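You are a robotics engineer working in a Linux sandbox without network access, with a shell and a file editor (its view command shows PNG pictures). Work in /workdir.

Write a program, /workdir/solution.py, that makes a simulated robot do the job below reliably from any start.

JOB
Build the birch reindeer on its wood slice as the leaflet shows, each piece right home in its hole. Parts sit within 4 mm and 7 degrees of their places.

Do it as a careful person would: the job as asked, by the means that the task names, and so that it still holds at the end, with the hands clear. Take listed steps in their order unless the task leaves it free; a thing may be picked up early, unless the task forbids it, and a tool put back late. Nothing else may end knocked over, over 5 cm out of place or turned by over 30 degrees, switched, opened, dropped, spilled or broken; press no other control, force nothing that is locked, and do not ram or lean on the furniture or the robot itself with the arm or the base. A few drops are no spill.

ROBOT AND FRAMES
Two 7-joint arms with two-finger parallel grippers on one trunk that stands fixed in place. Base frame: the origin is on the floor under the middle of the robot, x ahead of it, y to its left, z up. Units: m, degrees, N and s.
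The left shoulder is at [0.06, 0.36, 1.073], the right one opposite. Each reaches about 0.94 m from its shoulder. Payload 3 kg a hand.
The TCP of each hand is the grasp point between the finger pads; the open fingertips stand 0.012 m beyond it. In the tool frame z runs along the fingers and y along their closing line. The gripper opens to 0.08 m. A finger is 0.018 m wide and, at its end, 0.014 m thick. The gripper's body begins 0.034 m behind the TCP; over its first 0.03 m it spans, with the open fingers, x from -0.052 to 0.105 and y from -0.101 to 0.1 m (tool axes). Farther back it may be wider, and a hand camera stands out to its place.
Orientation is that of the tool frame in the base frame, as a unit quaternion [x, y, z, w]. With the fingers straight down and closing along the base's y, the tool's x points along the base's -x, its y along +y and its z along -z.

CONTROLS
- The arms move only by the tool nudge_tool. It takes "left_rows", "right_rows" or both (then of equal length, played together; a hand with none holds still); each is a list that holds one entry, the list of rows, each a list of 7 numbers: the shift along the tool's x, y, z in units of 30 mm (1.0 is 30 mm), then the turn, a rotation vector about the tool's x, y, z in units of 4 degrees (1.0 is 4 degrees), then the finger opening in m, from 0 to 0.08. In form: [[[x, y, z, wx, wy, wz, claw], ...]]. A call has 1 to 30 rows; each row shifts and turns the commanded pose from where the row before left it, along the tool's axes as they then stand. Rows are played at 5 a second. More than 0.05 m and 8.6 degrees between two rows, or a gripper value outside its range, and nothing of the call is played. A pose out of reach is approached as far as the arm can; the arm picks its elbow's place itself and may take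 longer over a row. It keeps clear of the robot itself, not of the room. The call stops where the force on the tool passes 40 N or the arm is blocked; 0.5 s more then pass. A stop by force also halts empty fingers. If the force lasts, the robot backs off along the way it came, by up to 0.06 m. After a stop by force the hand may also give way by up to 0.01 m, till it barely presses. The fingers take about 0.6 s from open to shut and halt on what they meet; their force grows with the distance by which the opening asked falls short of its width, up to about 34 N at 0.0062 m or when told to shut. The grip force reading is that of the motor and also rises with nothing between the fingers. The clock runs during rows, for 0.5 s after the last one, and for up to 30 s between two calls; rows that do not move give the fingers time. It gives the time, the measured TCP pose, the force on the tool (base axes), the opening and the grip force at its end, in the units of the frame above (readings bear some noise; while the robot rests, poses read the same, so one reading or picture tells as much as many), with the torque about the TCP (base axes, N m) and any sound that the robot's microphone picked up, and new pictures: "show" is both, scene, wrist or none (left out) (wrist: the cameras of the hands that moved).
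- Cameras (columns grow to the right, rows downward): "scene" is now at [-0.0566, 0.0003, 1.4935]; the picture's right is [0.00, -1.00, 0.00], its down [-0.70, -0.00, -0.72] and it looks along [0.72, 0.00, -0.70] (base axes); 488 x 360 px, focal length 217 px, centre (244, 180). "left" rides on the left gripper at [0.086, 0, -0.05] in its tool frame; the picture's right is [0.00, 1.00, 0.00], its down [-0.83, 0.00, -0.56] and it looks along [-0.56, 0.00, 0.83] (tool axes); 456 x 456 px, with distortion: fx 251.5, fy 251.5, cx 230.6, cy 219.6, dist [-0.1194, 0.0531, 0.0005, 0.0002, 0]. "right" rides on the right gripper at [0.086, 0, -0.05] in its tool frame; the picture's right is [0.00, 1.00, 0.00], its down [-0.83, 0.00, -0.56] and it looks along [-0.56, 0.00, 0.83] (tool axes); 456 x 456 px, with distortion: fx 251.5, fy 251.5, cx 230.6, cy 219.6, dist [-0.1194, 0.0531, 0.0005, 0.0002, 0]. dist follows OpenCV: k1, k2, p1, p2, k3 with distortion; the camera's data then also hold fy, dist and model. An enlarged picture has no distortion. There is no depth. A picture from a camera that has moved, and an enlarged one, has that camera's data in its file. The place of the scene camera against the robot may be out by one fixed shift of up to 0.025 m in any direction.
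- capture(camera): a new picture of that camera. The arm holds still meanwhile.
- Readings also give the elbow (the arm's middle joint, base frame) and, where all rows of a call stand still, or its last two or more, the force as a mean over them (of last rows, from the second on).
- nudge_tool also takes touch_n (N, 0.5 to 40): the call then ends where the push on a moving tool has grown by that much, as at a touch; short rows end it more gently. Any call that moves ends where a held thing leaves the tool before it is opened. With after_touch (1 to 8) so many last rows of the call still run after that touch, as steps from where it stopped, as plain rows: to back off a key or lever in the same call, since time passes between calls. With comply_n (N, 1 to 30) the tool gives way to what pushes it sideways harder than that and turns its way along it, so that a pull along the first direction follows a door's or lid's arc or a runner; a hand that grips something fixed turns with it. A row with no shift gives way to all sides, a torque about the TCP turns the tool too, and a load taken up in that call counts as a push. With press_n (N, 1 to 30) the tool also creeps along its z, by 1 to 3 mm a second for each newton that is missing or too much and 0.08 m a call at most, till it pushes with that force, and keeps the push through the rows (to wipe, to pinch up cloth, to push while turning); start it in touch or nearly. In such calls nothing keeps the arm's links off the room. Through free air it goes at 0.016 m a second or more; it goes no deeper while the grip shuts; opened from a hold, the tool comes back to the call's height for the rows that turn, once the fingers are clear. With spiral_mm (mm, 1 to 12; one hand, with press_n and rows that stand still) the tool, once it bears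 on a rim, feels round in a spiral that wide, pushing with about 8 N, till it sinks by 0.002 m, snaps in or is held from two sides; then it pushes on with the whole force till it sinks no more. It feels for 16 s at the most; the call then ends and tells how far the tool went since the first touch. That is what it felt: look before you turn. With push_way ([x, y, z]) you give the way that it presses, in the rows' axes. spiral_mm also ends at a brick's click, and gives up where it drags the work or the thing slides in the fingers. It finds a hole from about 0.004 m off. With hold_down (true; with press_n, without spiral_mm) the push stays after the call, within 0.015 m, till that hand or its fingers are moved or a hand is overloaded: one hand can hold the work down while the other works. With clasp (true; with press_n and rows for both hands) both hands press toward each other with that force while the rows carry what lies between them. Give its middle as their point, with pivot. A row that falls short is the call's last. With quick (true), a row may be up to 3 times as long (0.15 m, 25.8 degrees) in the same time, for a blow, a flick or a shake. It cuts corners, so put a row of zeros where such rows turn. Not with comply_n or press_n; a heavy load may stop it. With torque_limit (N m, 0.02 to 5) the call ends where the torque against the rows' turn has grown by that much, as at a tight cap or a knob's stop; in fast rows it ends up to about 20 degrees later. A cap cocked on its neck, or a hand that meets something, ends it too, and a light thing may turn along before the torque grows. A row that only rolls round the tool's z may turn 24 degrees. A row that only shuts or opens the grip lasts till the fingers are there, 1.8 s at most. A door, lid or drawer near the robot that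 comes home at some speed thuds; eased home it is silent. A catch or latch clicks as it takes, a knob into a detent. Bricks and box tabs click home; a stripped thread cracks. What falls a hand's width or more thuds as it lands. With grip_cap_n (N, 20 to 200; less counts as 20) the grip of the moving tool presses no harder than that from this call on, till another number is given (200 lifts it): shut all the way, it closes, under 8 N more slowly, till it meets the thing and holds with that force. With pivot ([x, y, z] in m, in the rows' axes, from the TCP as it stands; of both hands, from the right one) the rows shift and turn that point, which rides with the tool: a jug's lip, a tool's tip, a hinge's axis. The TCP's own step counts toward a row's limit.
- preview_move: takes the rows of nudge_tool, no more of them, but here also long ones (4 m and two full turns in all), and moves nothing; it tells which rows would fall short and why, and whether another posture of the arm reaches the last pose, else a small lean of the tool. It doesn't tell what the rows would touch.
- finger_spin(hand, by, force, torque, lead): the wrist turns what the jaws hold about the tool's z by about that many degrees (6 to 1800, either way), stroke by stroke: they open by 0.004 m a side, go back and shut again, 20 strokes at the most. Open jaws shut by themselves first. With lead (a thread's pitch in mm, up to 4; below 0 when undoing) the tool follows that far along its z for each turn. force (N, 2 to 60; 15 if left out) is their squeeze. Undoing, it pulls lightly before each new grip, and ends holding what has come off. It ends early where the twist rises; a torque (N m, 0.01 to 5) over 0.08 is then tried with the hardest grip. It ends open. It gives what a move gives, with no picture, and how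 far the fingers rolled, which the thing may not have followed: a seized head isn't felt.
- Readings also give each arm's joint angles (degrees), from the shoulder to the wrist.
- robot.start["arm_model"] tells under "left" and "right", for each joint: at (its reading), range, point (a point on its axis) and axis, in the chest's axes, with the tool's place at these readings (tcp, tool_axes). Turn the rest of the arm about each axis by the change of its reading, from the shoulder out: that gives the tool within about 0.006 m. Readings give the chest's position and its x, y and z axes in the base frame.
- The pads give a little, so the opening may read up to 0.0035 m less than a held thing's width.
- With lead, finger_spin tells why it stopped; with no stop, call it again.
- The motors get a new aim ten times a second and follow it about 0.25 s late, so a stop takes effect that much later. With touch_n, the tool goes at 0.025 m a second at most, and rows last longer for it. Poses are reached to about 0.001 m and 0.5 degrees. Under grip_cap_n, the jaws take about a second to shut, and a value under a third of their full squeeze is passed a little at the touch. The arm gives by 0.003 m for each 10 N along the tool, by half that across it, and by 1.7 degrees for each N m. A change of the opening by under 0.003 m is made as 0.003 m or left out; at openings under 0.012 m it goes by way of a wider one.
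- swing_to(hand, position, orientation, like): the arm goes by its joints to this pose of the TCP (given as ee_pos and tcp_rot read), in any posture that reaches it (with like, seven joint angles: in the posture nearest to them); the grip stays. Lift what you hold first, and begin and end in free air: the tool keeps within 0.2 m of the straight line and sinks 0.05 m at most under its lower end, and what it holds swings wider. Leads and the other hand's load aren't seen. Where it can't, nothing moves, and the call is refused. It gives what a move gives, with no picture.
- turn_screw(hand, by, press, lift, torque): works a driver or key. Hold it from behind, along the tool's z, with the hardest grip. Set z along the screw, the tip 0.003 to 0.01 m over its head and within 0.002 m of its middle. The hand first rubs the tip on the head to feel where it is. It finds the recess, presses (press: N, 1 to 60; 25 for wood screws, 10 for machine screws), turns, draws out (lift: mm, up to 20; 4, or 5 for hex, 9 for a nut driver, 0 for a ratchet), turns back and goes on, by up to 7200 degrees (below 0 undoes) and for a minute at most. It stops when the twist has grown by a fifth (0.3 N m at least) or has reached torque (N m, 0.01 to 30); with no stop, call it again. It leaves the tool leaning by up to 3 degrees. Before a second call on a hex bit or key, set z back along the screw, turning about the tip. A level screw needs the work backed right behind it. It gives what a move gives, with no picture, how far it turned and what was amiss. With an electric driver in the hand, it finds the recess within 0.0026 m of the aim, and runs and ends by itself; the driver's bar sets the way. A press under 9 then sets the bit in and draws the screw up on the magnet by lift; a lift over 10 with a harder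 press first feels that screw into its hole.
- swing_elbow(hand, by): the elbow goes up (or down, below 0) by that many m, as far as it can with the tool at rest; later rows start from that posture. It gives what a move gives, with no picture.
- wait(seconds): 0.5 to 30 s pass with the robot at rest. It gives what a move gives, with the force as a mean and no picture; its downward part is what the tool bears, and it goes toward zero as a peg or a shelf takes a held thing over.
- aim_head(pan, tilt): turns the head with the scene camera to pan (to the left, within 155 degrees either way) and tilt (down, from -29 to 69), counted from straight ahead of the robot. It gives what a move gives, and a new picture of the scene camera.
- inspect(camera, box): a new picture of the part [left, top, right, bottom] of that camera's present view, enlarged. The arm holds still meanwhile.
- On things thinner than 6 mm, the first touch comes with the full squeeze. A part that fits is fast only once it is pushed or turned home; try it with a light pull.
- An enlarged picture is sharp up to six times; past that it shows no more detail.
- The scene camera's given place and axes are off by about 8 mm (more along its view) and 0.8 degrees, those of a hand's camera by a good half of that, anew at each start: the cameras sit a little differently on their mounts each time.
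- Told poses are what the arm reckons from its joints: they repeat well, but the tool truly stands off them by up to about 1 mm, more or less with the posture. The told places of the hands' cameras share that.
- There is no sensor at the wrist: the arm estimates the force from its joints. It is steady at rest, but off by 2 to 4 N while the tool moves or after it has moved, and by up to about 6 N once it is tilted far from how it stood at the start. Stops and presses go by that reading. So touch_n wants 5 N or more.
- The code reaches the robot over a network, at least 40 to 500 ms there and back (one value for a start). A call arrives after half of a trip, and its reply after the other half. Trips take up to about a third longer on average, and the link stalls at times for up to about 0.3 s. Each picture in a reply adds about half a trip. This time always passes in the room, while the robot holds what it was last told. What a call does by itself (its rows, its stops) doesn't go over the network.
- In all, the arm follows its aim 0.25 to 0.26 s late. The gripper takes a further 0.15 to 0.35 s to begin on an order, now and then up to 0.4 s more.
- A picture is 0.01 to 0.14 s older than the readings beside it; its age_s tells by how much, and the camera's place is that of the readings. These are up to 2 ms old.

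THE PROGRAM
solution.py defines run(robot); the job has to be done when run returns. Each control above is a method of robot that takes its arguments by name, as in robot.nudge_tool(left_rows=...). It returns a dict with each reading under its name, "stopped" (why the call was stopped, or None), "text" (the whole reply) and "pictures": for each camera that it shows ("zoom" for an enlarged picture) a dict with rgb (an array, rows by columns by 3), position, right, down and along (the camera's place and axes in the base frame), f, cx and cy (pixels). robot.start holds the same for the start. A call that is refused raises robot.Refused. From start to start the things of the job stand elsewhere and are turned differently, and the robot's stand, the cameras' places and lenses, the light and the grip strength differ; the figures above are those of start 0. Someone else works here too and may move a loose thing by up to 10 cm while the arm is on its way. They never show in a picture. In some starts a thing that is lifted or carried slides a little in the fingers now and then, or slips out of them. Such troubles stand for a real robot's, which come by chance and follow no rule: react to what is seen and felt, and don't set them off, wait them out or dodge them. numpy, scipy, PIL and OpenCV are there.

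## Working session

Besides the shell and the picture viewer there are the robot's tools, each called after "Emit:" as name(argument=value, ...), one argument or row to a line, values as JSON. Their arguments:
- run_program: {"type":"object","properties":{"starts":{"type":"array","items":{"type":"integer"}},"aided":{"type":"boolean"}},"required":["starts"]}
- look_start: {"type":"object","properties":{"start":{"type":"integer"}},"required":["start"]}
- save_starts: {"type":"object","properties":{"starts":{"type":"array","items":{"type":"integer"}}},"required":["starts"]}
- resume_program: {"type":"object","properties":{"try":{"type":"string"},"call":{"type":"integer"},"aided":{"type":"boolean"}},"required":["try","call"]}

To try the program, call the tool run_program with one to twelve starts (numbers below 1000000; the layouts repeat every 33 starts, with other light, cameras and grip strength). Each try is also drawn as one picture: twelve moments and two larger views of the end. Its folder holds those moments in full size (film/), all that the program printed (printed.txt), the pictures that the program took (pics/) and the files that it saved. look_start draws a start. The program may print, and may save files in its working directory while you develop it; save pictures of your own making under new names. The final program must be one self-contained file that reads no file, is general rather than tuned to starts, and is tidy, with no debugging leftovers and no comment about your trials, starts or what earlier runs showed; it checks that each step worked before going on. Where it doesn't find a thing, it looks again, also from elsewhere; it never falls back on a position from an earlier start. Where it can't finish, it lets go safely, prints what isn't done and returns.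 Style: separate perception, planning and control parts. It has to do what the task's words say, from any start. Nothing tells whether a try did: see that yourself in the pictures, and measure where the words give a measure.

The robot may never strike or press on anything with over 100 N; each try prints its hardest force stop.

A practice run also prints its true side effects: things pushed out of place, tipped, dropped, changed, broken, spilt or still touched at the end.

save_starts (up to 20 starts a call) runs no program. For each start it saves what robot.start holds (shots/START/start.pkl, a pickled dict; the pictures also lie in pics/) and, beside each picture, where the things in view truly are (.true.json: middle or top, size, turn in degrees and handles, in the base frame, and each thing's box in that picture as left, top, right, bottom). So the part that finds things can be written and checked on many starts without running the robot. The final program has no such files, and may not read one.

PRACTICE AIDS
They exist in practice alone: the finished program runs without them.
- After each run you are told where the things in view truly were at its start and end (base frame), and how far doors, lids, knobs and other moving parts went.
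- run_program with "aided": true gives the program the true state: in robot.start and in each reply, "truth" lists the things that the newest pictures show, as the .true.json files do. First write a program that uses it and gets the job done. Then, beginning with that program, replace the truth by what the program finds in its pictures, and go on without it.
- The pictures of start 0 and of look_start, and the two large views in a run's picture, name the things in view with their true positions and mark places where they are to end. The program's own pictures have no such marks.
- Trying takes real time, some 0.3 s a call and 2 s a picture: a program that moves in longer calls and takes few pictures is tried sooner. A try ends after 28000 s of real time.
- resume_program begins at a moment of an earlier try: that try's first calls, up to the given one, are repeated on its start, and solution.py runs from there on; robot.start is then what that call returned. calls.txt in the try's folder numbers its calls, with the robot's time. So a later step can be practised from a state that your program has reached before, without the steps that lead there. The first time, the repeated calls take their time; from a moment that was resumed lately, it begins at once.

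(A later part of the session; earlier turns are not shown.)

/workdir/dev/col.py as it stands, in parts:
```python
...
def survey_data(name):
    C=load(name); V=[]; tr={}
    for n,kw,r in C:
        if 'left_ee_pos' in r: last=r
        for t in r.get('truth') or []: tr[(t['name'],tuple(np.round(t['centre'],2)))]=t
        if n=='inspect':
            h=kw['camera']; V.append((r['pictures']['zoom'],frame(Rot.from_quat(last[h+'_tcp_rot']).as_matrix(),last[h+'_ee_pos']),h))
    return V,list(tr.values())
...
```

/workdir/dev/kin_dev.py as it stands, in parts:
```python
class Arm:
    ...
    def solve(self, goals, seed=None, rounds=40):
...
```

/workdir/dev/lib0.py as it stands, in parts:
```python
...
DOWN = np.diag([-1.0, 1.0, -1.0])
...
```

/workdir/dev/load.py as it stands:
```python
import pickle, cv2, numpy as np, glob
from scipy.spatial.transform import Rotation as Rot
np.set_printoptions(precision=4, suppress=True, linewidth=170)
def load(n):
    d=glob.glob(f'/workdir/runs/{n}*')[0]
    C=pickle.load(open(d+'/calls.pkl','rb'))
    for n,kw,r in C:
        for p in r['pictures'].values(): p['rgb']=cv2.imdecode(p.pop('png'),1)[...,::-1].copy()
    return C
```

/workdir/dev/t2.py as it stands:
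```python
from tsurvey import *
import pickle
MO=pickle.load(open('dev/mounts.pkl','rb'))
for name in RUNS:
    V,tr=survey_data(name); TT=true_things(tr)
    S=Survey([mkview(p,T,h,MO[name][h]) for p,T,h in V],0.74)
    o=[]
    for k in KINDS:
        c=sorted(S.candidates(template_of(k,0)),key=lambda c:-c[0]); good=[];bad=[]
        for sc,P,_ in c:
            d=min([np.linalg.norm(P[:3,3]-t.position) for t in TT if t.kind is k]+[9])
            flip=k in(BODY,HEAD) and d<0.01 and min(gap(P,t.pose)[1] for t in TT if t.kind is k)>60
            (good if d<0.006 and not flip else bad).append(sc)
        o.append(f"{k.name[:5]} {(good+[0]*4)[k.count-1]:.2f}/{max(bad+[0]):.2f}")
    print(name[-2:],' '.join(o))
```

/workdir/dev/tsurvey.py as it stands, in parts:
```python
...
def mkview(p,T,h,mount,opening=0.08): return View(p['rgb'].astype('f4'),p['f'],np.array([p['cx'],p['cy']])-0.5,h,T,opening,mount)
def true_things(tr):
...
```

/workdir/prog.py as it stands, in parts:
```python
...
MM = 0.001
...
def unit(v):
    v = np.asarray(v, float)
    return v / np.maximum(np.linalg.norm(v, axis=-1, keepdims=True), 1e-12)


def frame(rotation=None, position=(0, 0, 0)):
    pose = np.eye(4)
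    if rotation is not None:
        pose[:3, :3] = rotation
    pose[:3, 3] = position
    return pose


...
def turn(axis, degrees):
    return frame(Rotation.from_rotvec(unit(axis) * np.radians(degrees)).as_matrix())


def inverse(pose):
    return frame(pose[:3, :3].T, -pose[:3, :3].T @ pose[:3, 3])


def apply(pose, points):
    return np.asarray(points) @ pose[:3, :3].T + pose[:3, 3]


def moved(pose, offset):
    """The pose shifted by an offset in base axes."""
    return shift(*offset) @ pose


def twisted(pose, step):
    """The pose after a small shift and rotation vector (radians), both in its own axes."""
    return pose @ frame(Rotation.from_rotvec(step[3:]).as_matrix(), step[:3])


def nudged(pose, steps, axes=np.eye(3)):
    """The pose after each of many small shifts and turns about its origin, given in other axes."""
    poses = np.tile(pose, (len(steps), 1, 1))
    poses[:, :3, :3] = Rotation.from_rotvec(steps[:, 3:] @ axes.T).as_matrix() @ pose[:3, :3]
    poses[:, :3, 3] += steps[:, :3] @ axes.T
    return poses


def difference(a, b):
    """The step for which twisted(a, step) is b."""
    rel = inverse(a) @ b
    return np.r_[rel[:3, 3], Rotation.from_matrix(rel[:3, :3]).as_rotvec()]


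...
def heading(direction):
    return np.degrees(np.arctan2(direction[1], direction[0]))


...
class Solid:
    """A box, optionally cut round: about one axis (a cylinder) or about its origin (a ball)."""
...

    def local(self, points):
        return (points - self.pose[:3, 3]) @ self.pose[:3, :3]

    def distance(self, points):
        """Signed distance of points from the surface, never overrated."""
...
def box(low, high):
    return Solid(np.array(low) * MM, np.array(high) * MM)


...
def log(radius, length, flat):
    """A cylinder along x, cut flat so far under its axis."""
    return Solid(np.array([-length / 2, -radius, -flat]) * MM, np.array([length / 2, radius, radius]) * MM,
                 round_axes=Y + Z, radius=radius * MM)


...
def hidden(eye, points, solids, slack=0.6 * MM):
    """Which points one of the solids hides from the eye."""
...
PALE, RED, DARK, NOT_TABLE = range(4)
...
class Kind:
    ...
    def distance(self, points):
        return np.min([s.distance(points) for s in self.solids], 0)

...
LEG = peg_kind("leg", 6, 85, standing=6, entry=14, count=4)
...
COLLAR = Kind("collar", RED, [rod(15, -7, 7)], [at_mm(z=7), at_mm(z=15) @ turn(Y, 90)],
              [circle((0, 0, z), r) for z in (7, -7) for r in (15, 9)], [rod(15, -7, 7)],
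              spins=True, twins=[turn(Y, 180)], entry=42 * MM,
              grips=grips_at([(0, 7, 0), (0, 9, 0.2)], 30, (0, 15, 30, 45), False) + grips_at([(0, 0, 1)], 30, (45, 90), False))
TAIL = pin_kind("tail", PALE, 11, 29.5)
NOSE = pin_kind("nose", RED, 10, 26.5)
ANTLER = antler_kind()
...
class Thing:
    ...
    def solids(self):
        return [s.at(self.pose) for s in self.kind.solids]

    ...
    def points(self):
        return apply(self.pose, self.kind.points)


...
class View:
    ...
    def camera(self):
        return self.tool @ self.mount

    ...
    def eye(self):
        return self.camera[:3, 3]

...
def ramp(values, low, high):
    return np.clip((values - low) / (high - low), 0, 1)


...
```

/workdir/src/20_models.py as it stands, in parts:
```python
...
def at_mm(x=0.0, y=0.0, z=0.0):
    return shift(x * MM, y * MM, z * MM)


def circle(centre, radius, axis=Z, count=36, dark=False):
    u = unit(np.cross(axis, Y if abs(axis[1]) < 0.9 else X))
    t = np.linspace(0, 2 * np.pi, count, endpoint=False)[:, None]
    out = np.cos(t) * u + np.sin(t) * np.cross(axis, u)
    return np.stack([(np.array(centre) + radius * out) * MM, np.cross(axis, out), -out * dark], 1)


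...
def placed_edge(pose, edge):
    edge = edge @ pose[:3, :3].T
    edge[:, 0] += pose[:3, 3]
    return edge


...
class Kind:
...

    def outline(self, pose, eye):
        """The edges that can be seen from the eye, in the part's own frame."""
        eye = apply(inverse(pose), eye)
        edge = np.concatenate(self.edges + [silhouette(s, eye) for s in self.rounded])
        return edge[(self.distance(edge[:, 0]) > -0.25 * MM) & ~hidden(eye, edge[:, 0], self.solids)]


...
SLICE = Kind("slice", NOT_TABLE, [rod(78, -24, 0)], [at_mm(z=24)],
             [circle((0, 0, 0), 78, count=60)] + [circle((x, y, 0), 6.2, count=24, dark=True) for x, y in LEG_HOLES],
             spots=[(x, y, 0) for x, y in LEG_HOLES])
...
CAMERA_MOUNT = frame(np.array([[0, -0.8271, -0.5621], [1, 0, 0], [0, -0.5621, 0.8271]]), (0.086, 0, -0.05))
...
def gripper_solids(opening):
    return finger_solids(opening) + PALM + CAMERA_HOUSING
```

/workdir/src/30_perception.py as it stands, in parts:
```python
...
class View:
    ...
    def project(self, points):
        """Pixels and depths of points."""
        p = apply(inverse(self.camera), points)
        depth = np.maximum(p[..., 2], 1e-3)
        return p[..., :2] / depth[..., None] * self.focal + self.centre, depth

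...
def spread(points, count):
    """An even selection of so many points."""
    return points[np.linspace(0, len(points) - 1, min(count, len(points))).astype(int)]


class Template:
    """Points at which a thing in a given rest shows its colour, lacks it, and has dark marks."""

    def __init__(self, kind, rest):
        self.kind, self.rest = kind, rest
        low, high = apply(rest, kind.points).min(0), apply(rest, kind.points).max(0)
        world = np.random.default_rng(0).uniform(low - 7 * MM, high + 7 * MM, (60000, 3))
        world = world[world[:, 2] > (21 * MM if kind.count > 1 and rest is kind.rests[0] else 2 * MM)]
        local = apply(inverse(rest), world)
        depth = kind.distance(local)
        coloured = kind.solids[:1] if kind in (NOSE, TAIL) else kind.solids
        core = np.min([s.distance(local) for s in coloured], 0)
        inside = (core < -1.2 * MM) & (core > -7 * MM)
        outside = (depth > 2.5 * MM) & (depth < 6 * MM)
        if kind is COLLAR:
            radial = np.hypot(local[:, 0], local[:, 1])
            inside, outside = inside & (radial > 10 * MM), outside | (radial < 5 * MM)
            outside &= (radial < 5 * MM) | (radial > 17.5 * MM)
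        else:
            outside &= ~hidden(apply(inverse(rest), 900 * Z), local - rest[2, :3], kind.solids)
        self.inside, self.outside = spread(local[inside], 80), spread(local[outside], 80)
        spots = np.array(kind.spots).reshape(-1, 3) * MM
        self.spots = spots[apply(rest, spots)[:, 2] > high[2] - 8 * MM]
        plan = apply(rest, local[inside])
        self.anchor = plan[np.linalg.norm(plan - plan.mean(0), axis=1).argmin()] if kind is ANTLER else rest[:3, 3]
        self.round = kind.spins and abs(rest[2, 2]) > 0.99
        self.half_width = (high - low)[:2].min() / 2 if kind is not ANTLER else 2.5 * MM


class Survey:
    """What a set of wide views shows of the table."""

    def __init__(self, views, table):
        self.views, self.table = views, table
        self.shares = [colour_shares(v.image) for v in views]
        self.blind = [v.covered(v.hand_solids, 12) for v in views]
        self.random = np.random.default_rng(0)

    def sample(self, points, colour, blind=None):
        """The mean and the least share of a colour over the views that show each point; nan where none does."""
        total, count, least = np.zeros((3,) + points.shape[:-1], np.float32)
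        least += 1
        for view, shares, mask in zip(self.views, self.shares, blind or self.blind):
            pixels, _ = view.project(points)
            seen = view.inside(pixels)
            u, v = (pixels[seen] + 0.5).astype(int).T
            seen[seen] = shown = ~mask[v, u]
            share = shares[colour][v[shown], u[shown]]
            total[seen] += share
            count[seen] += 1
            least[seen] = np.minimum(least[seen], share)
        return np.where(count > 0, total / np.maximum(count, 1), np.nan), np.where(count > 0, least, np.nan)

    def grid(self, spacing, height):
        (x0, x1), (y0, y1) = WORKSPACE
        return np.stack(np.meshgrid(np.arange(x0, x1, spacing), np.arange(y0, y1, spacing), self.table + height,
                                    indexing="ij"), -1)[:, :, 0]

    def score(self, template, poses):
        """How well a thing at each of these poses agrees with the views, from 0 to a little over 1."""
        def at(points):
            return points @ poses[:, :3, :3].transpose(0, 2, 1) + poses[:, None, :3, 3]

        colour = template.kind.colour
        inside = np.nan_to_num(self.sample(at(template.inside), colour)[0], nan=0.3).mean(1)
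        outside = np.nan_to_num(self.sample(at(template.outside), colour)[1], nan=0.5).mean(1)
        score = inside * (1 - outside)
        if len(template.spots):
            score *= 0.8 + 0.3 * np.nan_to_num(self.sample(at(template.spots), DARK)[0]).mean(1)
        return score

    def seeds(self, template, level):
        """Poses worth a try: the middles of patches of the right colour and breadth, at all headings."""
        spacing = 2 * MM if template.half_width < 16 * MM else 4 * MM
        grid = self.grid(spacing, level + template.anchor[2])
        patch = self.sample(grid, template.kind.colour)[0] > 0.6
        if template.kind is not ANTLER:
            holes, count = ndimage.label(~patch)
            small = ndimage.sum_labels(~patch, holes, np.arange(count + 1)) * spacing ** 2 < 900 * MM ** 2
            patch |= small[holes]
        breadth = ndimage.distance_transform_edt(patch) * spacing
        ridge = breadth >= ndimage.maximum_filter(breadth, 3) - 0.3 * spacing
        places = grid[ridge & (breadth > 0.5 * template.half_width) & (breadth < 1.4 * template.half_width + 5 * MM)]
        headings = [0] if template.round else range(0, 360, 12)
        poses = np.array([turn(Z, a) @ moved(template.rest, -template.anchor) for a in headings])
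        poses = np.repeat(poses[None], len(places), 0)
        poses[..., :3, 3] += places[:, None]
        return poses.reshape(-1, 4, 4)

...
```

```bash
cd /workdir && python - <<'E'
s=open('src/30_perception.py').read()
a=s.index("class Template:"); b=s.index("class Survey:")
s=s[:a]+'''class Template:
    """Points at which a thing in a given rest shows its colour, lacks it, and has dark marks."""

    def __init__(self, kind, rest):
        self.kind, self.rest = kind, rest
        low, high = apply(rest, kind.points).min(0), apply(rest, kind.points).max(0)
        floor = 22 * MM if kind in (LEG, ANTLER) and rest is kind.rests[0] else 2 * MM
        box_low = np.maximum(low - 5 * MM, (-1, -1, floor))
        local = apply(inverse(rest), np.random.default_rng(0).uniform(box_low, high + 5 * MM, (40000, 3)))
        depth = kind.distance(local)
        core = kind.solids[0].distance(local) if kind in (NOSE, TAIL) else depth
        inside, outside = (core < -0.8 * MM) & (core > -4 * MM), (depth > 2 * MM) & (depth < 5 * MM)
        eyes = [apply(inverse(rest) @ turn(Z, a), (400, 0, 900)) for a in range(0, 360, 45)]
        outside &= sum(~hidden(eye, local - unit(eye), kind.solids) for eye in eyes) >= 3
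        if kind is COLLAR:
            radial = np.hypot(local[:, 0], local[:, 1])
            inside, outside = inside & (radial > 10 * MM), outside | ((radial < 4 * MM) & (depth < 0))
        self.inside, self.outside = spread(local[inside], 90), spread(local[outside], 90)
        spots = np.array(kind.spots).reshape(-1, 3) * MM
        self.spots = spots[apply(rest, spots)[:, 2] > high[2] - 8 * MM]
        self.anchor = apply(rest, np.array((11, 0, 27)) * MM if kind is ANTLER else np.zeros(3))
        self.round = kind.spins and abs(rest[2, 2]) > 0.99
        self.half_width = 2.5 * MM if kind is ANTLER else (high - low)[:2].min() / 2


'''+s[b:]
a=s.index("    def sample(self"); b=s.index("    def grid(self")
s=s[:a]+'''    def sample(self, points, colour, blind=None):
        """Over the views that show each point: the mean and the least share of a colour, and the least
        share of anything but table. All are nan where no view shows the point."""
        total, count = np.zeros((2,) + points.shape[:-1], np.float32)
        least, solid = np.ones((2,) + points.shape[:-1], np.float32)
        for view, shares, mask in zip(self.views, self.shares, blind or self.blind):
            pixels, _ = view.project(points)
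            seen = view.inside(pixels)
            u, v = (pixels[seen] + 0.5).astype(int).T
            seen[seen] = shown = ~mask[v, u]
            u, v = u[shown], v[shown]
            total[seen] += shares[colour][v, u]
            count[seen] += 1
            least[seen] = np.minimum(least[seen], shares[colour][v, u])
            solid[seen] = np.minimum(solid[seen], shares[NOT_TABLE][v, u])
        return np.where(count > 0, [total / np.maximum(count, 1), least, solid], np.nan)

'''+s[b:]
s=s.replace('''        inside = np.nan_to_num(self.sample(at(template.inside), colour)[0], nan=0.3).mean(1)
''','''        mean, _, solid = self.sample(at(template.inside), colour)
        inside = np.nan_to_num(mean * (0.4 + 0.6 * solid), nan=0.3).mean(1)
''')
s=s.replace('''        patch = self.sample(grid, template.kind.colour)[0] > 0.6
''','''        mean, _, solid = self.sample(grid, template.kind.colour)
        patch = (mean > 0.55) & (solid > 0.3)
''')
open('src/30_perception.py','w').write(s)
E
cat src/*.py > prog.py; sed -i 's/    print(name\[-2:\],/    print(name[-2:],/; s/o.append(f"{k.name\[:5\]} {(good+\[0\]\*4)\[k.count-1\]:.2f}\/{max(bad+\[0\]):.2f}")/o.append(f"{k.name[:5]} {(good+[0]*4)[k.count-1]:.2f}\/{max(bad+[0]):.2f}"+(str([c_[1][:2,3].round(2) for c_ in c if c_[0]==max(bad)][0]) if k is LEG and bad else ""))/' dev/t2.py; python dev/t2.py
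```

```text
33 slice 1.09/0.56 leg b 0.97/0.75 antle 0.96/0.85 body 1.07/0.87 head 1.05/0.80 leg 0.93/0.76[0.58 0.12] neck 0.99/0.69 tail 0.98/0.73 colla 0.97/0.00 nose 0.98/0.00 antle 0.83/0.74
34 slice 1.10/0.54 leg b 0.98/0.77 antle 0.95/0.84 body 1.04/0.88 head 0.98/0.79 leg 0.88/0.72[0.55 0.26] neck 0.98/0.68 tail 0.95/0.73 colla 0.93/0.00 nose 0.96/0.50 antle 0.80/0.72
37 slice 1.09/0.00 leg b 0.93/0.73 antle 0.89/0.85 body 0.99/0.87 head 0.98/0.79 leg 0.75/0.70[0.67 0.27] neck 0.99/0.76 tail 0.93/0.69 colla 0.99/0.00 nose 0.97/0.00 antle 0.84/0.70
38 slice 1.08/0.56 leg b 1.00/0.78 antle 0.99/0.85 body 1.04/0.93 head 0.85/0.75 leg 0.85/0.71[0.74 0.44] neck 0.99/0.74 tail 0.95/0.73 colla 0.98/0.00 nose 0.93/0.00 antle 0.86/0.74
42 slice 1.09/0.56 leg b 1.00/0.77 antle 0.98/0.84 body 1.07/0.91 head 1.08/0.80 leg 0.95/0.71[0.63 0.15] neck 0.99/0.87 tail 0.96/0.72 colla 0.99/0.00 nose 0.95/0.00 antle 0.87/0.71
46 slice 1.09/0.00 leg b 1.00/0.77 antle 0.98/0.84 body 1.01/0.91 head 1.06/0.80 leg 0.95/0.68[0.66 0.35] neck 1.00/0.82 tail 0.95/0.73 colla 0.95/0.00 nose 0.98/0.00 antle 0.80/0.73
49 slice 1.10/0.55 leg b 0.96/0.74 antle 0.91/0.83 body 0.92/0.82 head 0.93/0.76 leg 0.91/0.68[0.69 0.07] neck 0.98/0.76 tail 0.97/0.70 colla 0.98/0.00 nose 0.93/0.00 antle 0.71/0.70
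53 slice 1.09/0.54 leg b 0.97/0.72 antle 0.95/0.84 body 0.98/0.88 head 1.03/0.77 leg 0.95/0.75[0.76 0.44] neck 0.99/0.79 tail 0.98/0.72 colla 0.99/0.43 nose 0.97/0.63 antle 0.83/0.76
59 slice 1.09/0.59 leg b 0.97/0.74 antle 0.91/0.83 body 0.90/0.78 head 0.91/0.74 leg 0.88/0.75[0.58 0.26] neck 0.98/0.73 tail 0.93/0.75 colla 0.98/0.00 nose 0.91/0.00 antle 0.76/0.72
60 slice 1.10/0.55 leg b 0.99/0.76 antle 0.98/0.86 body 1.10/0.92 head 1.07/0.82 leg 0.93/0.69[0.77 0.14] neck 0.99/0.75 tail 0.91/0.70 colla 0.99/0.00 nose 0.98/0.00 antle 0.85/0.72
61 slice 1.09/0.53 leg b 0.96/0.72 antle 0.89/0.83 body 1.06/0.90 head 1.09/0.80 leg 0.94/0.70[0.75 0.21] neck 1.00/0.79 tail 0.93/0.71 colla 0.99/0.00 nose 0.98/0.00 antle 0.80/0.72
62 slice 1.09/0.55 leg b 0.99/0.77 antle 0.99/0.84 body 1.06/0.94 head 1.05/0.81 leg 0.93/0.71[0.63 0.21] neck 0.99/0.80 tail 0.96/0.71 colla 0.98/0.00 nose 0.92/0.00 antle 0.82/0.74
```

```bash
cd /workdir && cat > src/35_edges.py <<'E'


# ---------- one thing, by its edges ----------

@dataclass
class Leeway:
    """How far a thing may be from its expected pose: along and about three axes, in mm and degrees."""
    shifts: tuple
    turns: tuple
    axes: np.ndarray = field(default_factory=lambda: np.eye(3))

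    @property
    def sigma(self):
        return np.r_[np.array(self.shifts) * MM, np.radians(self.turns)]


@dataclass
class Sighting:
    pose: np.ndarray
    support: float          # the share of its visible edges that the picture bears out


class EdgeFinder:
    """Fits the edges of a known shape to one view."""

    def __init__(self, view, blockers):
        self.view = view
        self.blockers = [s.grown(0.7 * MM) for s in view.hand_solids + blockers]
        self.image = cv2.GaussianBlur(view.image, (0, 0), 0.7)

    def visible_edge(self, kind, pose):
        edge = placed_edge(pose, kind.outline(pose, self.view.eye))
        pixels, _ = self.view.project(edge[:, 0])
        ends, _ = self.view.project(edge[:, 0] + 0.1 * MM * unit(edge[:, 1]))
        length = np.linalg.norm(ends - pixels, axis=1)
        return edge[self.view.inside(pixels, 4) & (length > 0.15 * length.max(initial=0))
                    & ~hidden(self.view.eye, edge[:, 0], self.blockers, 0)]

    def in_picture(self, edge):
        """Pixels, depths and normals of edge samples; a normal points away from the dark side."""
        pixels, depth = self.view.project(edge[:, 0])
        normal = unit(self.view.project(edge[:, 0] + 0.1 * MM * edge[:, 1])[0] - pixels)[:, ::-1] * [1, -1]
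        darker = self.view.project(edge[:, 0] + 0.1 * MM * edge[:, 2])[0] - pixels
        return pixels, depth, normal * np.where((normal * darker).sum(1) > 0, -1, 1)[:, None]

    def nearest_edges(self, pixels, normal, signed, reach):
        """For each sample, the offset along its normal to the likeliest edge, and that edge's strength."""
        stride = max(1.0, reach / 12)
        steps = np.arange(-int(reach / stride) - 5, int(reach / stride) + 6) * stride
        profile = 0
        for side in (-2.0, 0.0, 2.0):
            at = pixels[:, None] + steps[:, None] * normal[:, None] + side * (normal[:, ::-1] * [1, -1])[:, None]
            profile = profile + cv2.remap(self.image, at.astype(np.float32), None, cv2.INTER_LINEAR,
                                          borderMode=cv2.BORDER_REPLICATE) / 3
        slope = ndimage.gaussian_filter1d(profile, 1.2, axis=1, order=1)
        relative = slope / (ndimage.uniform_filter1d(profile, 9, axis=1) + 8)
        light = relative.mean(-1)
        tint = np.linalg.norm(relative - light[..., None], axis=-1)
        strength = np.where(signed[:, None], np.maximum(light, 0), np.hypot(light, 2.5 * tint))
        peak = (strength >= ndimage.maximum_filter1d(strength, 3, axis=1)) & (np.abs(steps) <= reach)
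        merit = np.sqrt(np.minimum(strength, 0.25)) * np.exp(-0.5 * (steps / (0.8 * reach)) ** 2) * peak
        best, rows = np.clip(merit.argmax(1), 3, len(steps) - 4), np.arange(len(pixels))
        near = best[:, None] + np.arange(-3, 4)
        rise = (slope[rows[:, None], near] * unit(slope[rows, best])[:, None]).sum(-1)
        rise = np.maximum(rise - 0.55 * rise.max(1, keepdims=True), 0) + 1e-9
        return (rise * steps[near]).sum(1) / rise.sum(1), strength[rows, best] * (merit.max(1) > 0)

    def fit(self, kind, pose, guess, leeway):
        """Pulls a pose onto the nearest edges, held back by the guess and its leeway."""
        axes, sigma, view = leeway.axes, leeway.sigma, self.view
        support = 0.0
        for reach in np.array((1.6, 1.1, 0.7, 0.5, 0.5)) * MM:
            edge = self.visible_edge(kind, pose)
            if len(edge) < 12:
                return Sighting(pose, 0.0)
            pixels, depth, normal = self.in_picture(edge)
            pixel_size = depth / view.focal
            offset, strength = self.nearest_edges(pixels, normal, edge[:, 2].any(1), max(4.0, reach / pixel_size.mean()))
            rays = np.c_[(pixels - view.centre) / view.focal, np.ones(len(edge))]
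            across = np.c_[normal, -(normal * rays[:, :2]).sum(1)] @ view.camera[:3, :3].T
            slopes = np.c_[across @ axes, np.cross(edge[:, 0] - pose[:3, 3], across) @ axes]
            wanted, found = offset * pixel_size, ramp(strength, 0.008, 0.03)
            turned = Rotation.from_matrix(pose[:3, :3] @ guess[:3, :3].T).as_rotvec()
            strayed = np.r_[(pose[:3, 3] - guess[:3, 3]) @ axes, turned @ axes]
            scale, step = np.maximum(reach / 3.5, 0.6 * pixel_size), np.zeros(6)
            for _ in range(5):
                weight = found / (1 + ((wanted - slopes @ step) / scale) ** 2) ** 1.5 / (0.35 * MM) ** 2
                step = np.linalg.solve(slopes.T @ (weight[:, None] * slopes) + np.diag(sigma ** -2),
                                       slopes.T @ (weight * wanted) - strayed / sigma ** 2)
            pose = nudged(pose, step[None], axes)[0]
            miss = np.abs(wanted - slopes @ step) / np.maximum(0.25 * MM, pixel_size)
            support = np.sum(found * (1 - ramp(miss, 0.7, 1.3))) / (len(edge) + 4)
        return Sighting(pose, support)

    def likely_poses(self, kind, guess, leeway, count):
        """A few distinct poses within the leeway whose edges lie on strong edges of the picture."""
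        edge = spread(self.visible_edge(kind, guess), 160)
        if len(edge) < 12:
            return []
        _, depth, normal = self.in_picture(edge)
        blur = max(1.0, 0.6 * MM * self.view.focal / depth.mean())
        logs = np.log(cv2.GaussianBlur(self.image, (0, 0), blur) + 8)
        logs = 2.5 * logs - 1.5 * logs.mean(-1, keepdims=True)
        dv, du = np.gradient(logs * blur, axis=(0, 1))
        tensor = np.stack([(du * du).mean(-1), 2 * (du * dv).mean(-1), (dv * dv).mean(-1)], -1)
        form = np.c_[normal[:, 0] ** 2, normal[:, 0] * normal[:, 1], normal[:, 1] ** 2]
        local = apply(inverse(guess), edge[:, 0])
        random, sigma = np.random.default_rng(0), leeway.sigma

        def rate(steps):
            poses = nudged(guess, steps, leeway.axes)
            pixels, _ = self.view.project(local @ poses[:, :3, :3].transpose(0, 2, 1) + poses[:, None, :3, 3])
            u, v = np.clip(pixels + 0.5, 0, len(self.image) - 1).astype(int).transpose(2, 0, 1)
            there = tensor[v, u]
            across, whole = (there * form).sum(-1), there[..., 0] + there[..., 2]
            aligned = np.maximum(2 * across / (whole + 1e-9) - 1, 0) ** 2
            return (aligned * np.sqrt(whole / (whole + 0.07 ** 2))).mean(1) - 0.004 * ((steps / sigma) ** 2).sum(1)

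        steps = random.normal(size=(2500, 6)) * sigma
        fine = np.minimum(sigma, np.r_[[1.2 * MM] * 3, [1.5 * MM / kind.size] * 3])
        for scale in (1.0, 0.5):
            steps = steps[np.argsort(-rate(steps))[:60]]
            steps = np.concatenate([steps, np.repeat(steps, 12, 0) + random.normal(size=(720, 6)) * fine * scale])
        chosen = []
        for pose in nudged(guess, steps[np.argsort(-rate(steps))], leeway.axes):
            if all(kind.apart(pose, other) > 2.5 * MM for other in chosen):
                chosen.append(pose)
            if len(chosen) == count:
                break
        return chosen

    def measure(self, kind, guess, leeway):
        """The best sighting of a thing of this kind near the guess."""
        starts = [guess] + self.likely_poses(kind, guess, leeway, 3)
        sightings = [self.fit(kind, start, guess, leeway) for start in starts]
        return max(sightings, key=lambda s: s.support - 0.004 * kind.apart(s.pose, guess) / MM)


def calibrate(views, sightings):
    """The camera's mount and the slice's pose that best explain where each view saw the slice's holes."""
    holes = np.array(SLICE.spots) * MM
    seen = [apply(inverse(view.camera), apply(sighting.pose, holes)) for view, sighting in zip(views, sightings)]
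    level = frame(turn(Z, heading(sightings[0].pose[:3, 0]))[:3, :3], sightings[0].pose[:3, 3])

    def unpack(x):
        return twisted(CAMERA_MOUNT, x[:6]), twisted(level, np.r_[x[6:9], 0, 0, x[9]])

    def errors(x):
        mount, pose = unpack(x)
        expected = [apply(inverse(view.tool @ mount), apply(pose, holes)) for view in views]
        misses = [e[:, :2] - s[:, :2] / s[:, 2:] * e[:, 2:] for e, s in zip(expected, seen)]
        return np.r_[np.ravel(misses) / (0.2 * MM), x[:3] / (5 * MM), x[3:6] / np.radians(0.6)]

    solution = least_squares(errors, np.zeros(10), x_scale=MM, loss="soft_l1")
    return *unpack(solution.x), 0.2 * MM * np.sqrt(np.mean(solution.fun[:-6] ** 2))
E
python - <<'E'
s=open('/workdir/src/10_geometry.py').read()
s=s.replace('''    def local(self, points):''','''    def grown(self, margin):
        return Solid(self.low - margin, self.high + margin, self.pose, self.round_axes, self.radius + margin)

    def local(self, points):''')
open('/workdir/src/10_geometry.py','w').write(s)
s=open('/workdir/src/20_models.py').read()
s=s.replace('''    def outline(self, pose, eye):''','''    def apart(self, a, b):
        """How far the shape at one pose lies from the shape at another, at the most."""
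        marks = np.array([self.points[:, 2].min() * Z, self.points[:, 2].max() * Z]) if self.spins else self.points[::7]
        return np.linalg.norm(apply(a, marks) - apply(b, marks), axis=1).max()

    def outline(self, pose, eye):''')
open('/workdir/src/20_models.py','w').write(s)
E
cat src/*.py > prog.py; cat > dev/tedge.py <<'E'
from tsurvey import *
from load import load
def draw(view,E,kind,pose,col=(0,255,0),im=None):
    im=(255*(view.image/255.)**0.7).astype('u1').copy() if im is None else im
    e=E.visible_edge(kind,pose)
    for q in view.project(e[:,0])[0]: cv2.circle(im,tuple(int(a*16) for a in q),18,col,-1,cv2.LINE_AA,4)
    return im
def zooms(run):
    out=[]
    for n,kw,r in load(run):
        if 'left_ee_pos' in r: last=r
        if n=='inspect' and kw['camera']!='scene':
            h=kw['camera']; T=frame(Rot.from_quat(last[h+'_tcp_rot']).as_matrix(),last[h+'_ee_pos'])
            out.append((mkview(r['pictures']['zoom'],T,h,MOUNT[h],last[h+'_width']),r.get('truth') or []))
    return out
from scipy.spatial.transform import Rotation as Rot
TABLE=box((-500,-2000,0),(2000,2000,740))
if __name__=='__main__':
    rng=np.random.default_rng(1)
    TT=true_things(survey_data('015_start53')[1]); out=[]
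    for k,(v,tr) in enumerate(zooms('008')):
        c=[t for t in TT if t.kind.grips or t.kind is SLICE]
        t=min(c,key=lambda t:np.linalg.norm(v.project(t.position+(0.03*Z if t.kind is ANTLER else 0))[0]-228))
        E=EdgeFinder(v,[TABLE]+[s for o in TT if o is not t for s in o.solids]); L=Leeway((5,5,0.7),(0.7,0.7,6))
        t0=time.time(); ref=E.measure(t.kind,t.pose,L); dt=time.time()-t0
        res=[]
        for i in range(6):
            g=nudged(t.pose,(rng.normal(size=6)*L.sigma*[1,1,.5,.5,.5,1])[None])[0]; s=E.measure(t.kind,g,L); res.append(f"{t.kind.apart(s.pose,ref.pose)*1000:.1f}/{s.support:.2f}")
        far=[E.measure(t.kind,moved(t.pose,o),L).support for o in ((0.03,0,0),(0,0.03,0),(-0.03,0.0,0))]
        flip=E.measure(t.kind,t.pose@(at_mm(17)@turn(Z,180)@at_mm(-17) if t.kind is ANTLER else turn(Z,180)),L).support
        print(k,t.kind.name,f"{dt:.2f}s",f"sup {ref.support:.2f}",((ref.pose[:3,3]-t.position)*1000).round(1),' '.join(res),'far',np.round(far,2),f'flip {flip:.2f}')
        out.append(draw(v,E,t.kind,ref.pose))
    cv2.imwrite('pics/m1.png',np.hstack([out[i] for i in (13,14,15)])[...,::-1])
E
python dev/tedge.py
```

```text
0 head 0.17s sup 0.98 [-0.1 -0.3 -0.1] 0.2/0.98 0.1/0.98 0.1/0.98 0.1/0.98 0.0/0.98 0.2/0.98 far [0.47 0.38 0.45] flip 0.59
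1 head 0.16s sup 0.97 [-0.4 -0.9 -0.2] 0.1/0.96 0.1/0.97 0.1/0.97 0.1/0.96 0.1/0.97 0.2/0.97 far [0.34 0.36 0.32] flip 0.54
2 head 0.15s sup 0.96 [-0.1 -0.  -0.2] 0.0/0.96 0.2/0.96 0.1/0.96 0.1/0.96 0.2/0.96 0.1/0.96 far [0.27 0.27 0.34] flip 0.59
3 neck 0.12s sup 0.84 [ 0.3 -0.7 -0.1] 0.2/0.87 0.1/0.87 0.9/0.85 0.2/0.85 0.0/0.84 0.3/0.84 far [0.29 0.31 0.38] flip 0.84
4 neck 0.12s sup 0.81 [ 0.5 -1.5 -0.1] 0.4/0.78 0.6/0.77 0.8/0.77 0.5/0.82 0.1/0.80 0.2/0.79 far [0.37 0.28 0.37] flip 0.81
5 neck 0.13s sup 0.82 [ 0.  -1.  -0.6] 0.6/0.82 0.8/0.86 2.0/0.88 1.3/0.83 0.6/0.86 0.1/0.84 far [0.31 0.29 0.35] flip 0.82
6 collar 0.11s sup 0.85 [ 0.4 -1.4 -0.5] 0.1/0.84 0.3/0.84 0.1/0.84 0.5/0.84 0.2/0.83 0.1/0.85 far [0.11 0.24 0.18] flip 0.85
7 collar 0.10s sup 0.93 [ 0.2 -1.8 -0.5] 0.2/0.89 0.4/0.93 0.3/0.94 0.8/0.92 0.8/0.93 0.3/0.93 far [0.14 0.22 0.5 ] flip 0.93
8 collar 0.10s sup 0.57 [ 0.2 -1.8 -0.2] 0.4/0.58 0.5/0.58 0.1/0.57 0.1/0.57 0.1/0.57 0.1/0.57 far [0.07 0.23 0.32] flip 0.57
9 head 0.15s sup 0.95 [ 0.2 -0.9 -0. ] 0.1/0.95 0.0/0.95 0.2/0.95 0.1/0.95 0.1/0.95 0.0/0.95 far [0.15 0.31 0.21] flip 0.54
10 body 0.15s sup 0.97 [-0.2  0.   0.3] 0.1/0.97 0.2/0.97 0.2/0.97 0.2/0.97 0.2/0.97 0.1/0.97 far [0.06 0.52 0.28] flip 0.64
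11 body 0.14s sup 0.93 [ 0.4 -0.2 -0.3] 0.3/0.92 0.1/0.92 0.5/0.92 0.2/0.92 0.0/0.93 0.1/0.92 far [0.07 0.43 0.09] flip 0.64
12 body 0.15s sup 0.93 [ 0.2 -0.2 -0. ] 0.0/0.93 0.0/0.93 0.1/0.93 0.1/0.94 0.1/0.93 0.1/0.94 far [0.09 0.41 0.25] flip 0.68
13 antler 0.15s sup 0.69 [ 0.2 -0.8 -0.2] 0.2/0.69 0.1/0.69 0.7/0.68 0.5/0.69 0.1/0.69 0.8/0.70 far [0.24 0.08 0.31] flip 0.33
14 antler 0.16s sup 0.64 [ 0.2 -0.6  0.2] 0.2/0.64 0.7/0.63 0.3/0.63 1.4/0.62 0.9/0.64 0.3/0.64 far [0.22 0.24 0.2 ] flip 0.21
15 antler 0.16s sup 0.60 [-0.2 -0.   0.4] 0.5/0.61 0.4/0.60 0.7/0.61 0.4/0.61 0.2/0.61 0.3/0.61 far [0.23 0.47 0.16] flip 0.17
16 nose 0.10s sup 0.64 [ 0.4 -0.4 -0.1] 0.3/0.65 0.6/0.60 1.5/0.66 0.1/0.65 1.1/0.63 0.8/0.68 far [0.13 0.16 0.21] flip 0.64
17 nose 0.10s sup 0.77 [ 0.5 -0.9 -0.3] 0.3/0.75 1.4/0.73 0.5/0.76 0.7/0.74 0.5/0.77 0.5/0.72 far [0.09 0.32 0.04] flip 0.77
18 nose 0.11s sup 0.65 [ 0.5 -0.4 -0.3] 0.2/0.66 0.6/0.67 1.2/0.61 1.1/0.61 1.0/0.62 0.7/0.66 far [0.23 0.16 0.01] flip 0.65
19 antler 0.16s sup 0.65 [-0.9 -1.3  0.4] 2.5/0.60 0.4/0.65 0.5/0.64 0.7/0.65 1.5/0.64 0.6/0.65 far [0.07 0.45 0.18] flip 0.25
20 tail 0.10s sup 0.86 [ 1.2 -0.4 -0.1] 0.6/0.85 0.6/0.84 0.5/0.84 0.2/0.84 0.4/0.85 0.6/0.84 far [0.15 0.14 0.16] flip 0.86
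21 tail 0.10s sup 0.90 [ 0.8 -0.5 -0.3] 0.3/0.90 0.2/0.89 0.9/0.90 0.4/0.91 0.5/0.91 0.5/0.89 far [0.1  0.12 0.01] flip 0.90
```

```bash
cd /workdir && cat > dev/thand.py <<'E'
from tedge import *
Zs=zooms('013'); C=load('013'); TR=[]
for n,kw,r in C:
    if 'left_ee_pos' in r: last=r
    if n=='inspect': TR.append((frame(Rot.from_quat(last['right_tcp_rot']).as_matrix(),last['right_ee_pos']),last['right_width']))
out=[]
g=at_mm(8,0,28)@DOWN
for k in (0,1,2,3,4,5,8,9):
    v=Zs[k][0]; T,w=TR[k]; kind=ANTLER if k<8 else NOSE
    if k>=8: g=turn(Y,-25)@DOWN
    bl=[s.at(T) for s in gripper_solids(w)] if v.hand=='left' else []
    E=EdgeFinder(v,bl); L=Leeway((3,0.3 if v.hand=='right' else 1.5,3),(1,5,1),T[:3,:3])
    s=E.measure(kind,T@inverse(g),L); d=difference(np.eye(4),inverse(T)@s.pose@g)
    tip=apply(inverse(T),apply(s.pose,[0,0,-kind.entry if k<8 else -.0265]))-apply(inverse(g),[0,0,-kind.entry if k<8 else -.0265])
    print(k,v.hand,f'{s.support:.2f}',(d[:3]*1000).round(2),np.degrees(d[3:]).round(2),'tip',(tip*1000).round(2))
    out.append(draw(v,E,kind,s.pose))
a=cv2.imread('pics/m1.png')[...,::-1]
cv2.imwrite('pics/m2.png',np.vstack([a,np.hstack([out[i] for i in (0,4,7)])])[...,::-1])
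E
python dev/thand.py
```

```text
0 left 0.65 [ 0.44 -1.   -0.41] [ 0.06  0.4  -0.02] tip [ 0.75 -1.05 -0.47]
1 left 0.73 [ 0.07  0.   -0.62] [-0.    0.68  0.  ] tip [ 0.59  0.   -0.72]
2 left 0.72 [ 0.35 -1.27 -0.74] [-0.11  0.59 -0.02] tip [ 0.8  -1.19 -0.83]
3 left 0.75 [ 0.32 -0.63 -0.78] [-0.09  1.02 -0.  ] tip [ 1.1  -0.56 -0.93]
4 right 0.90 [-0.96  0.18 -0.18] [0.11 1.87 0.26] tip [ 0.47  0.14 -0.46]
5 right 0.85 [-1.46  0.17  0.11] [0.25 2.22 0.25] tip [ 0.24  0.02 -0.23]
8 left 0.66 [ 0.79  0.15 -0.35] [-0.02  0.28  0.01] tip [ 0.91  0.16 -0.4 ]
9 right 0.82 [ 1.04  0.28 -1.17] [-1.16  1.27  0.57] tip [ 1.57  0.87 -1.43]
```

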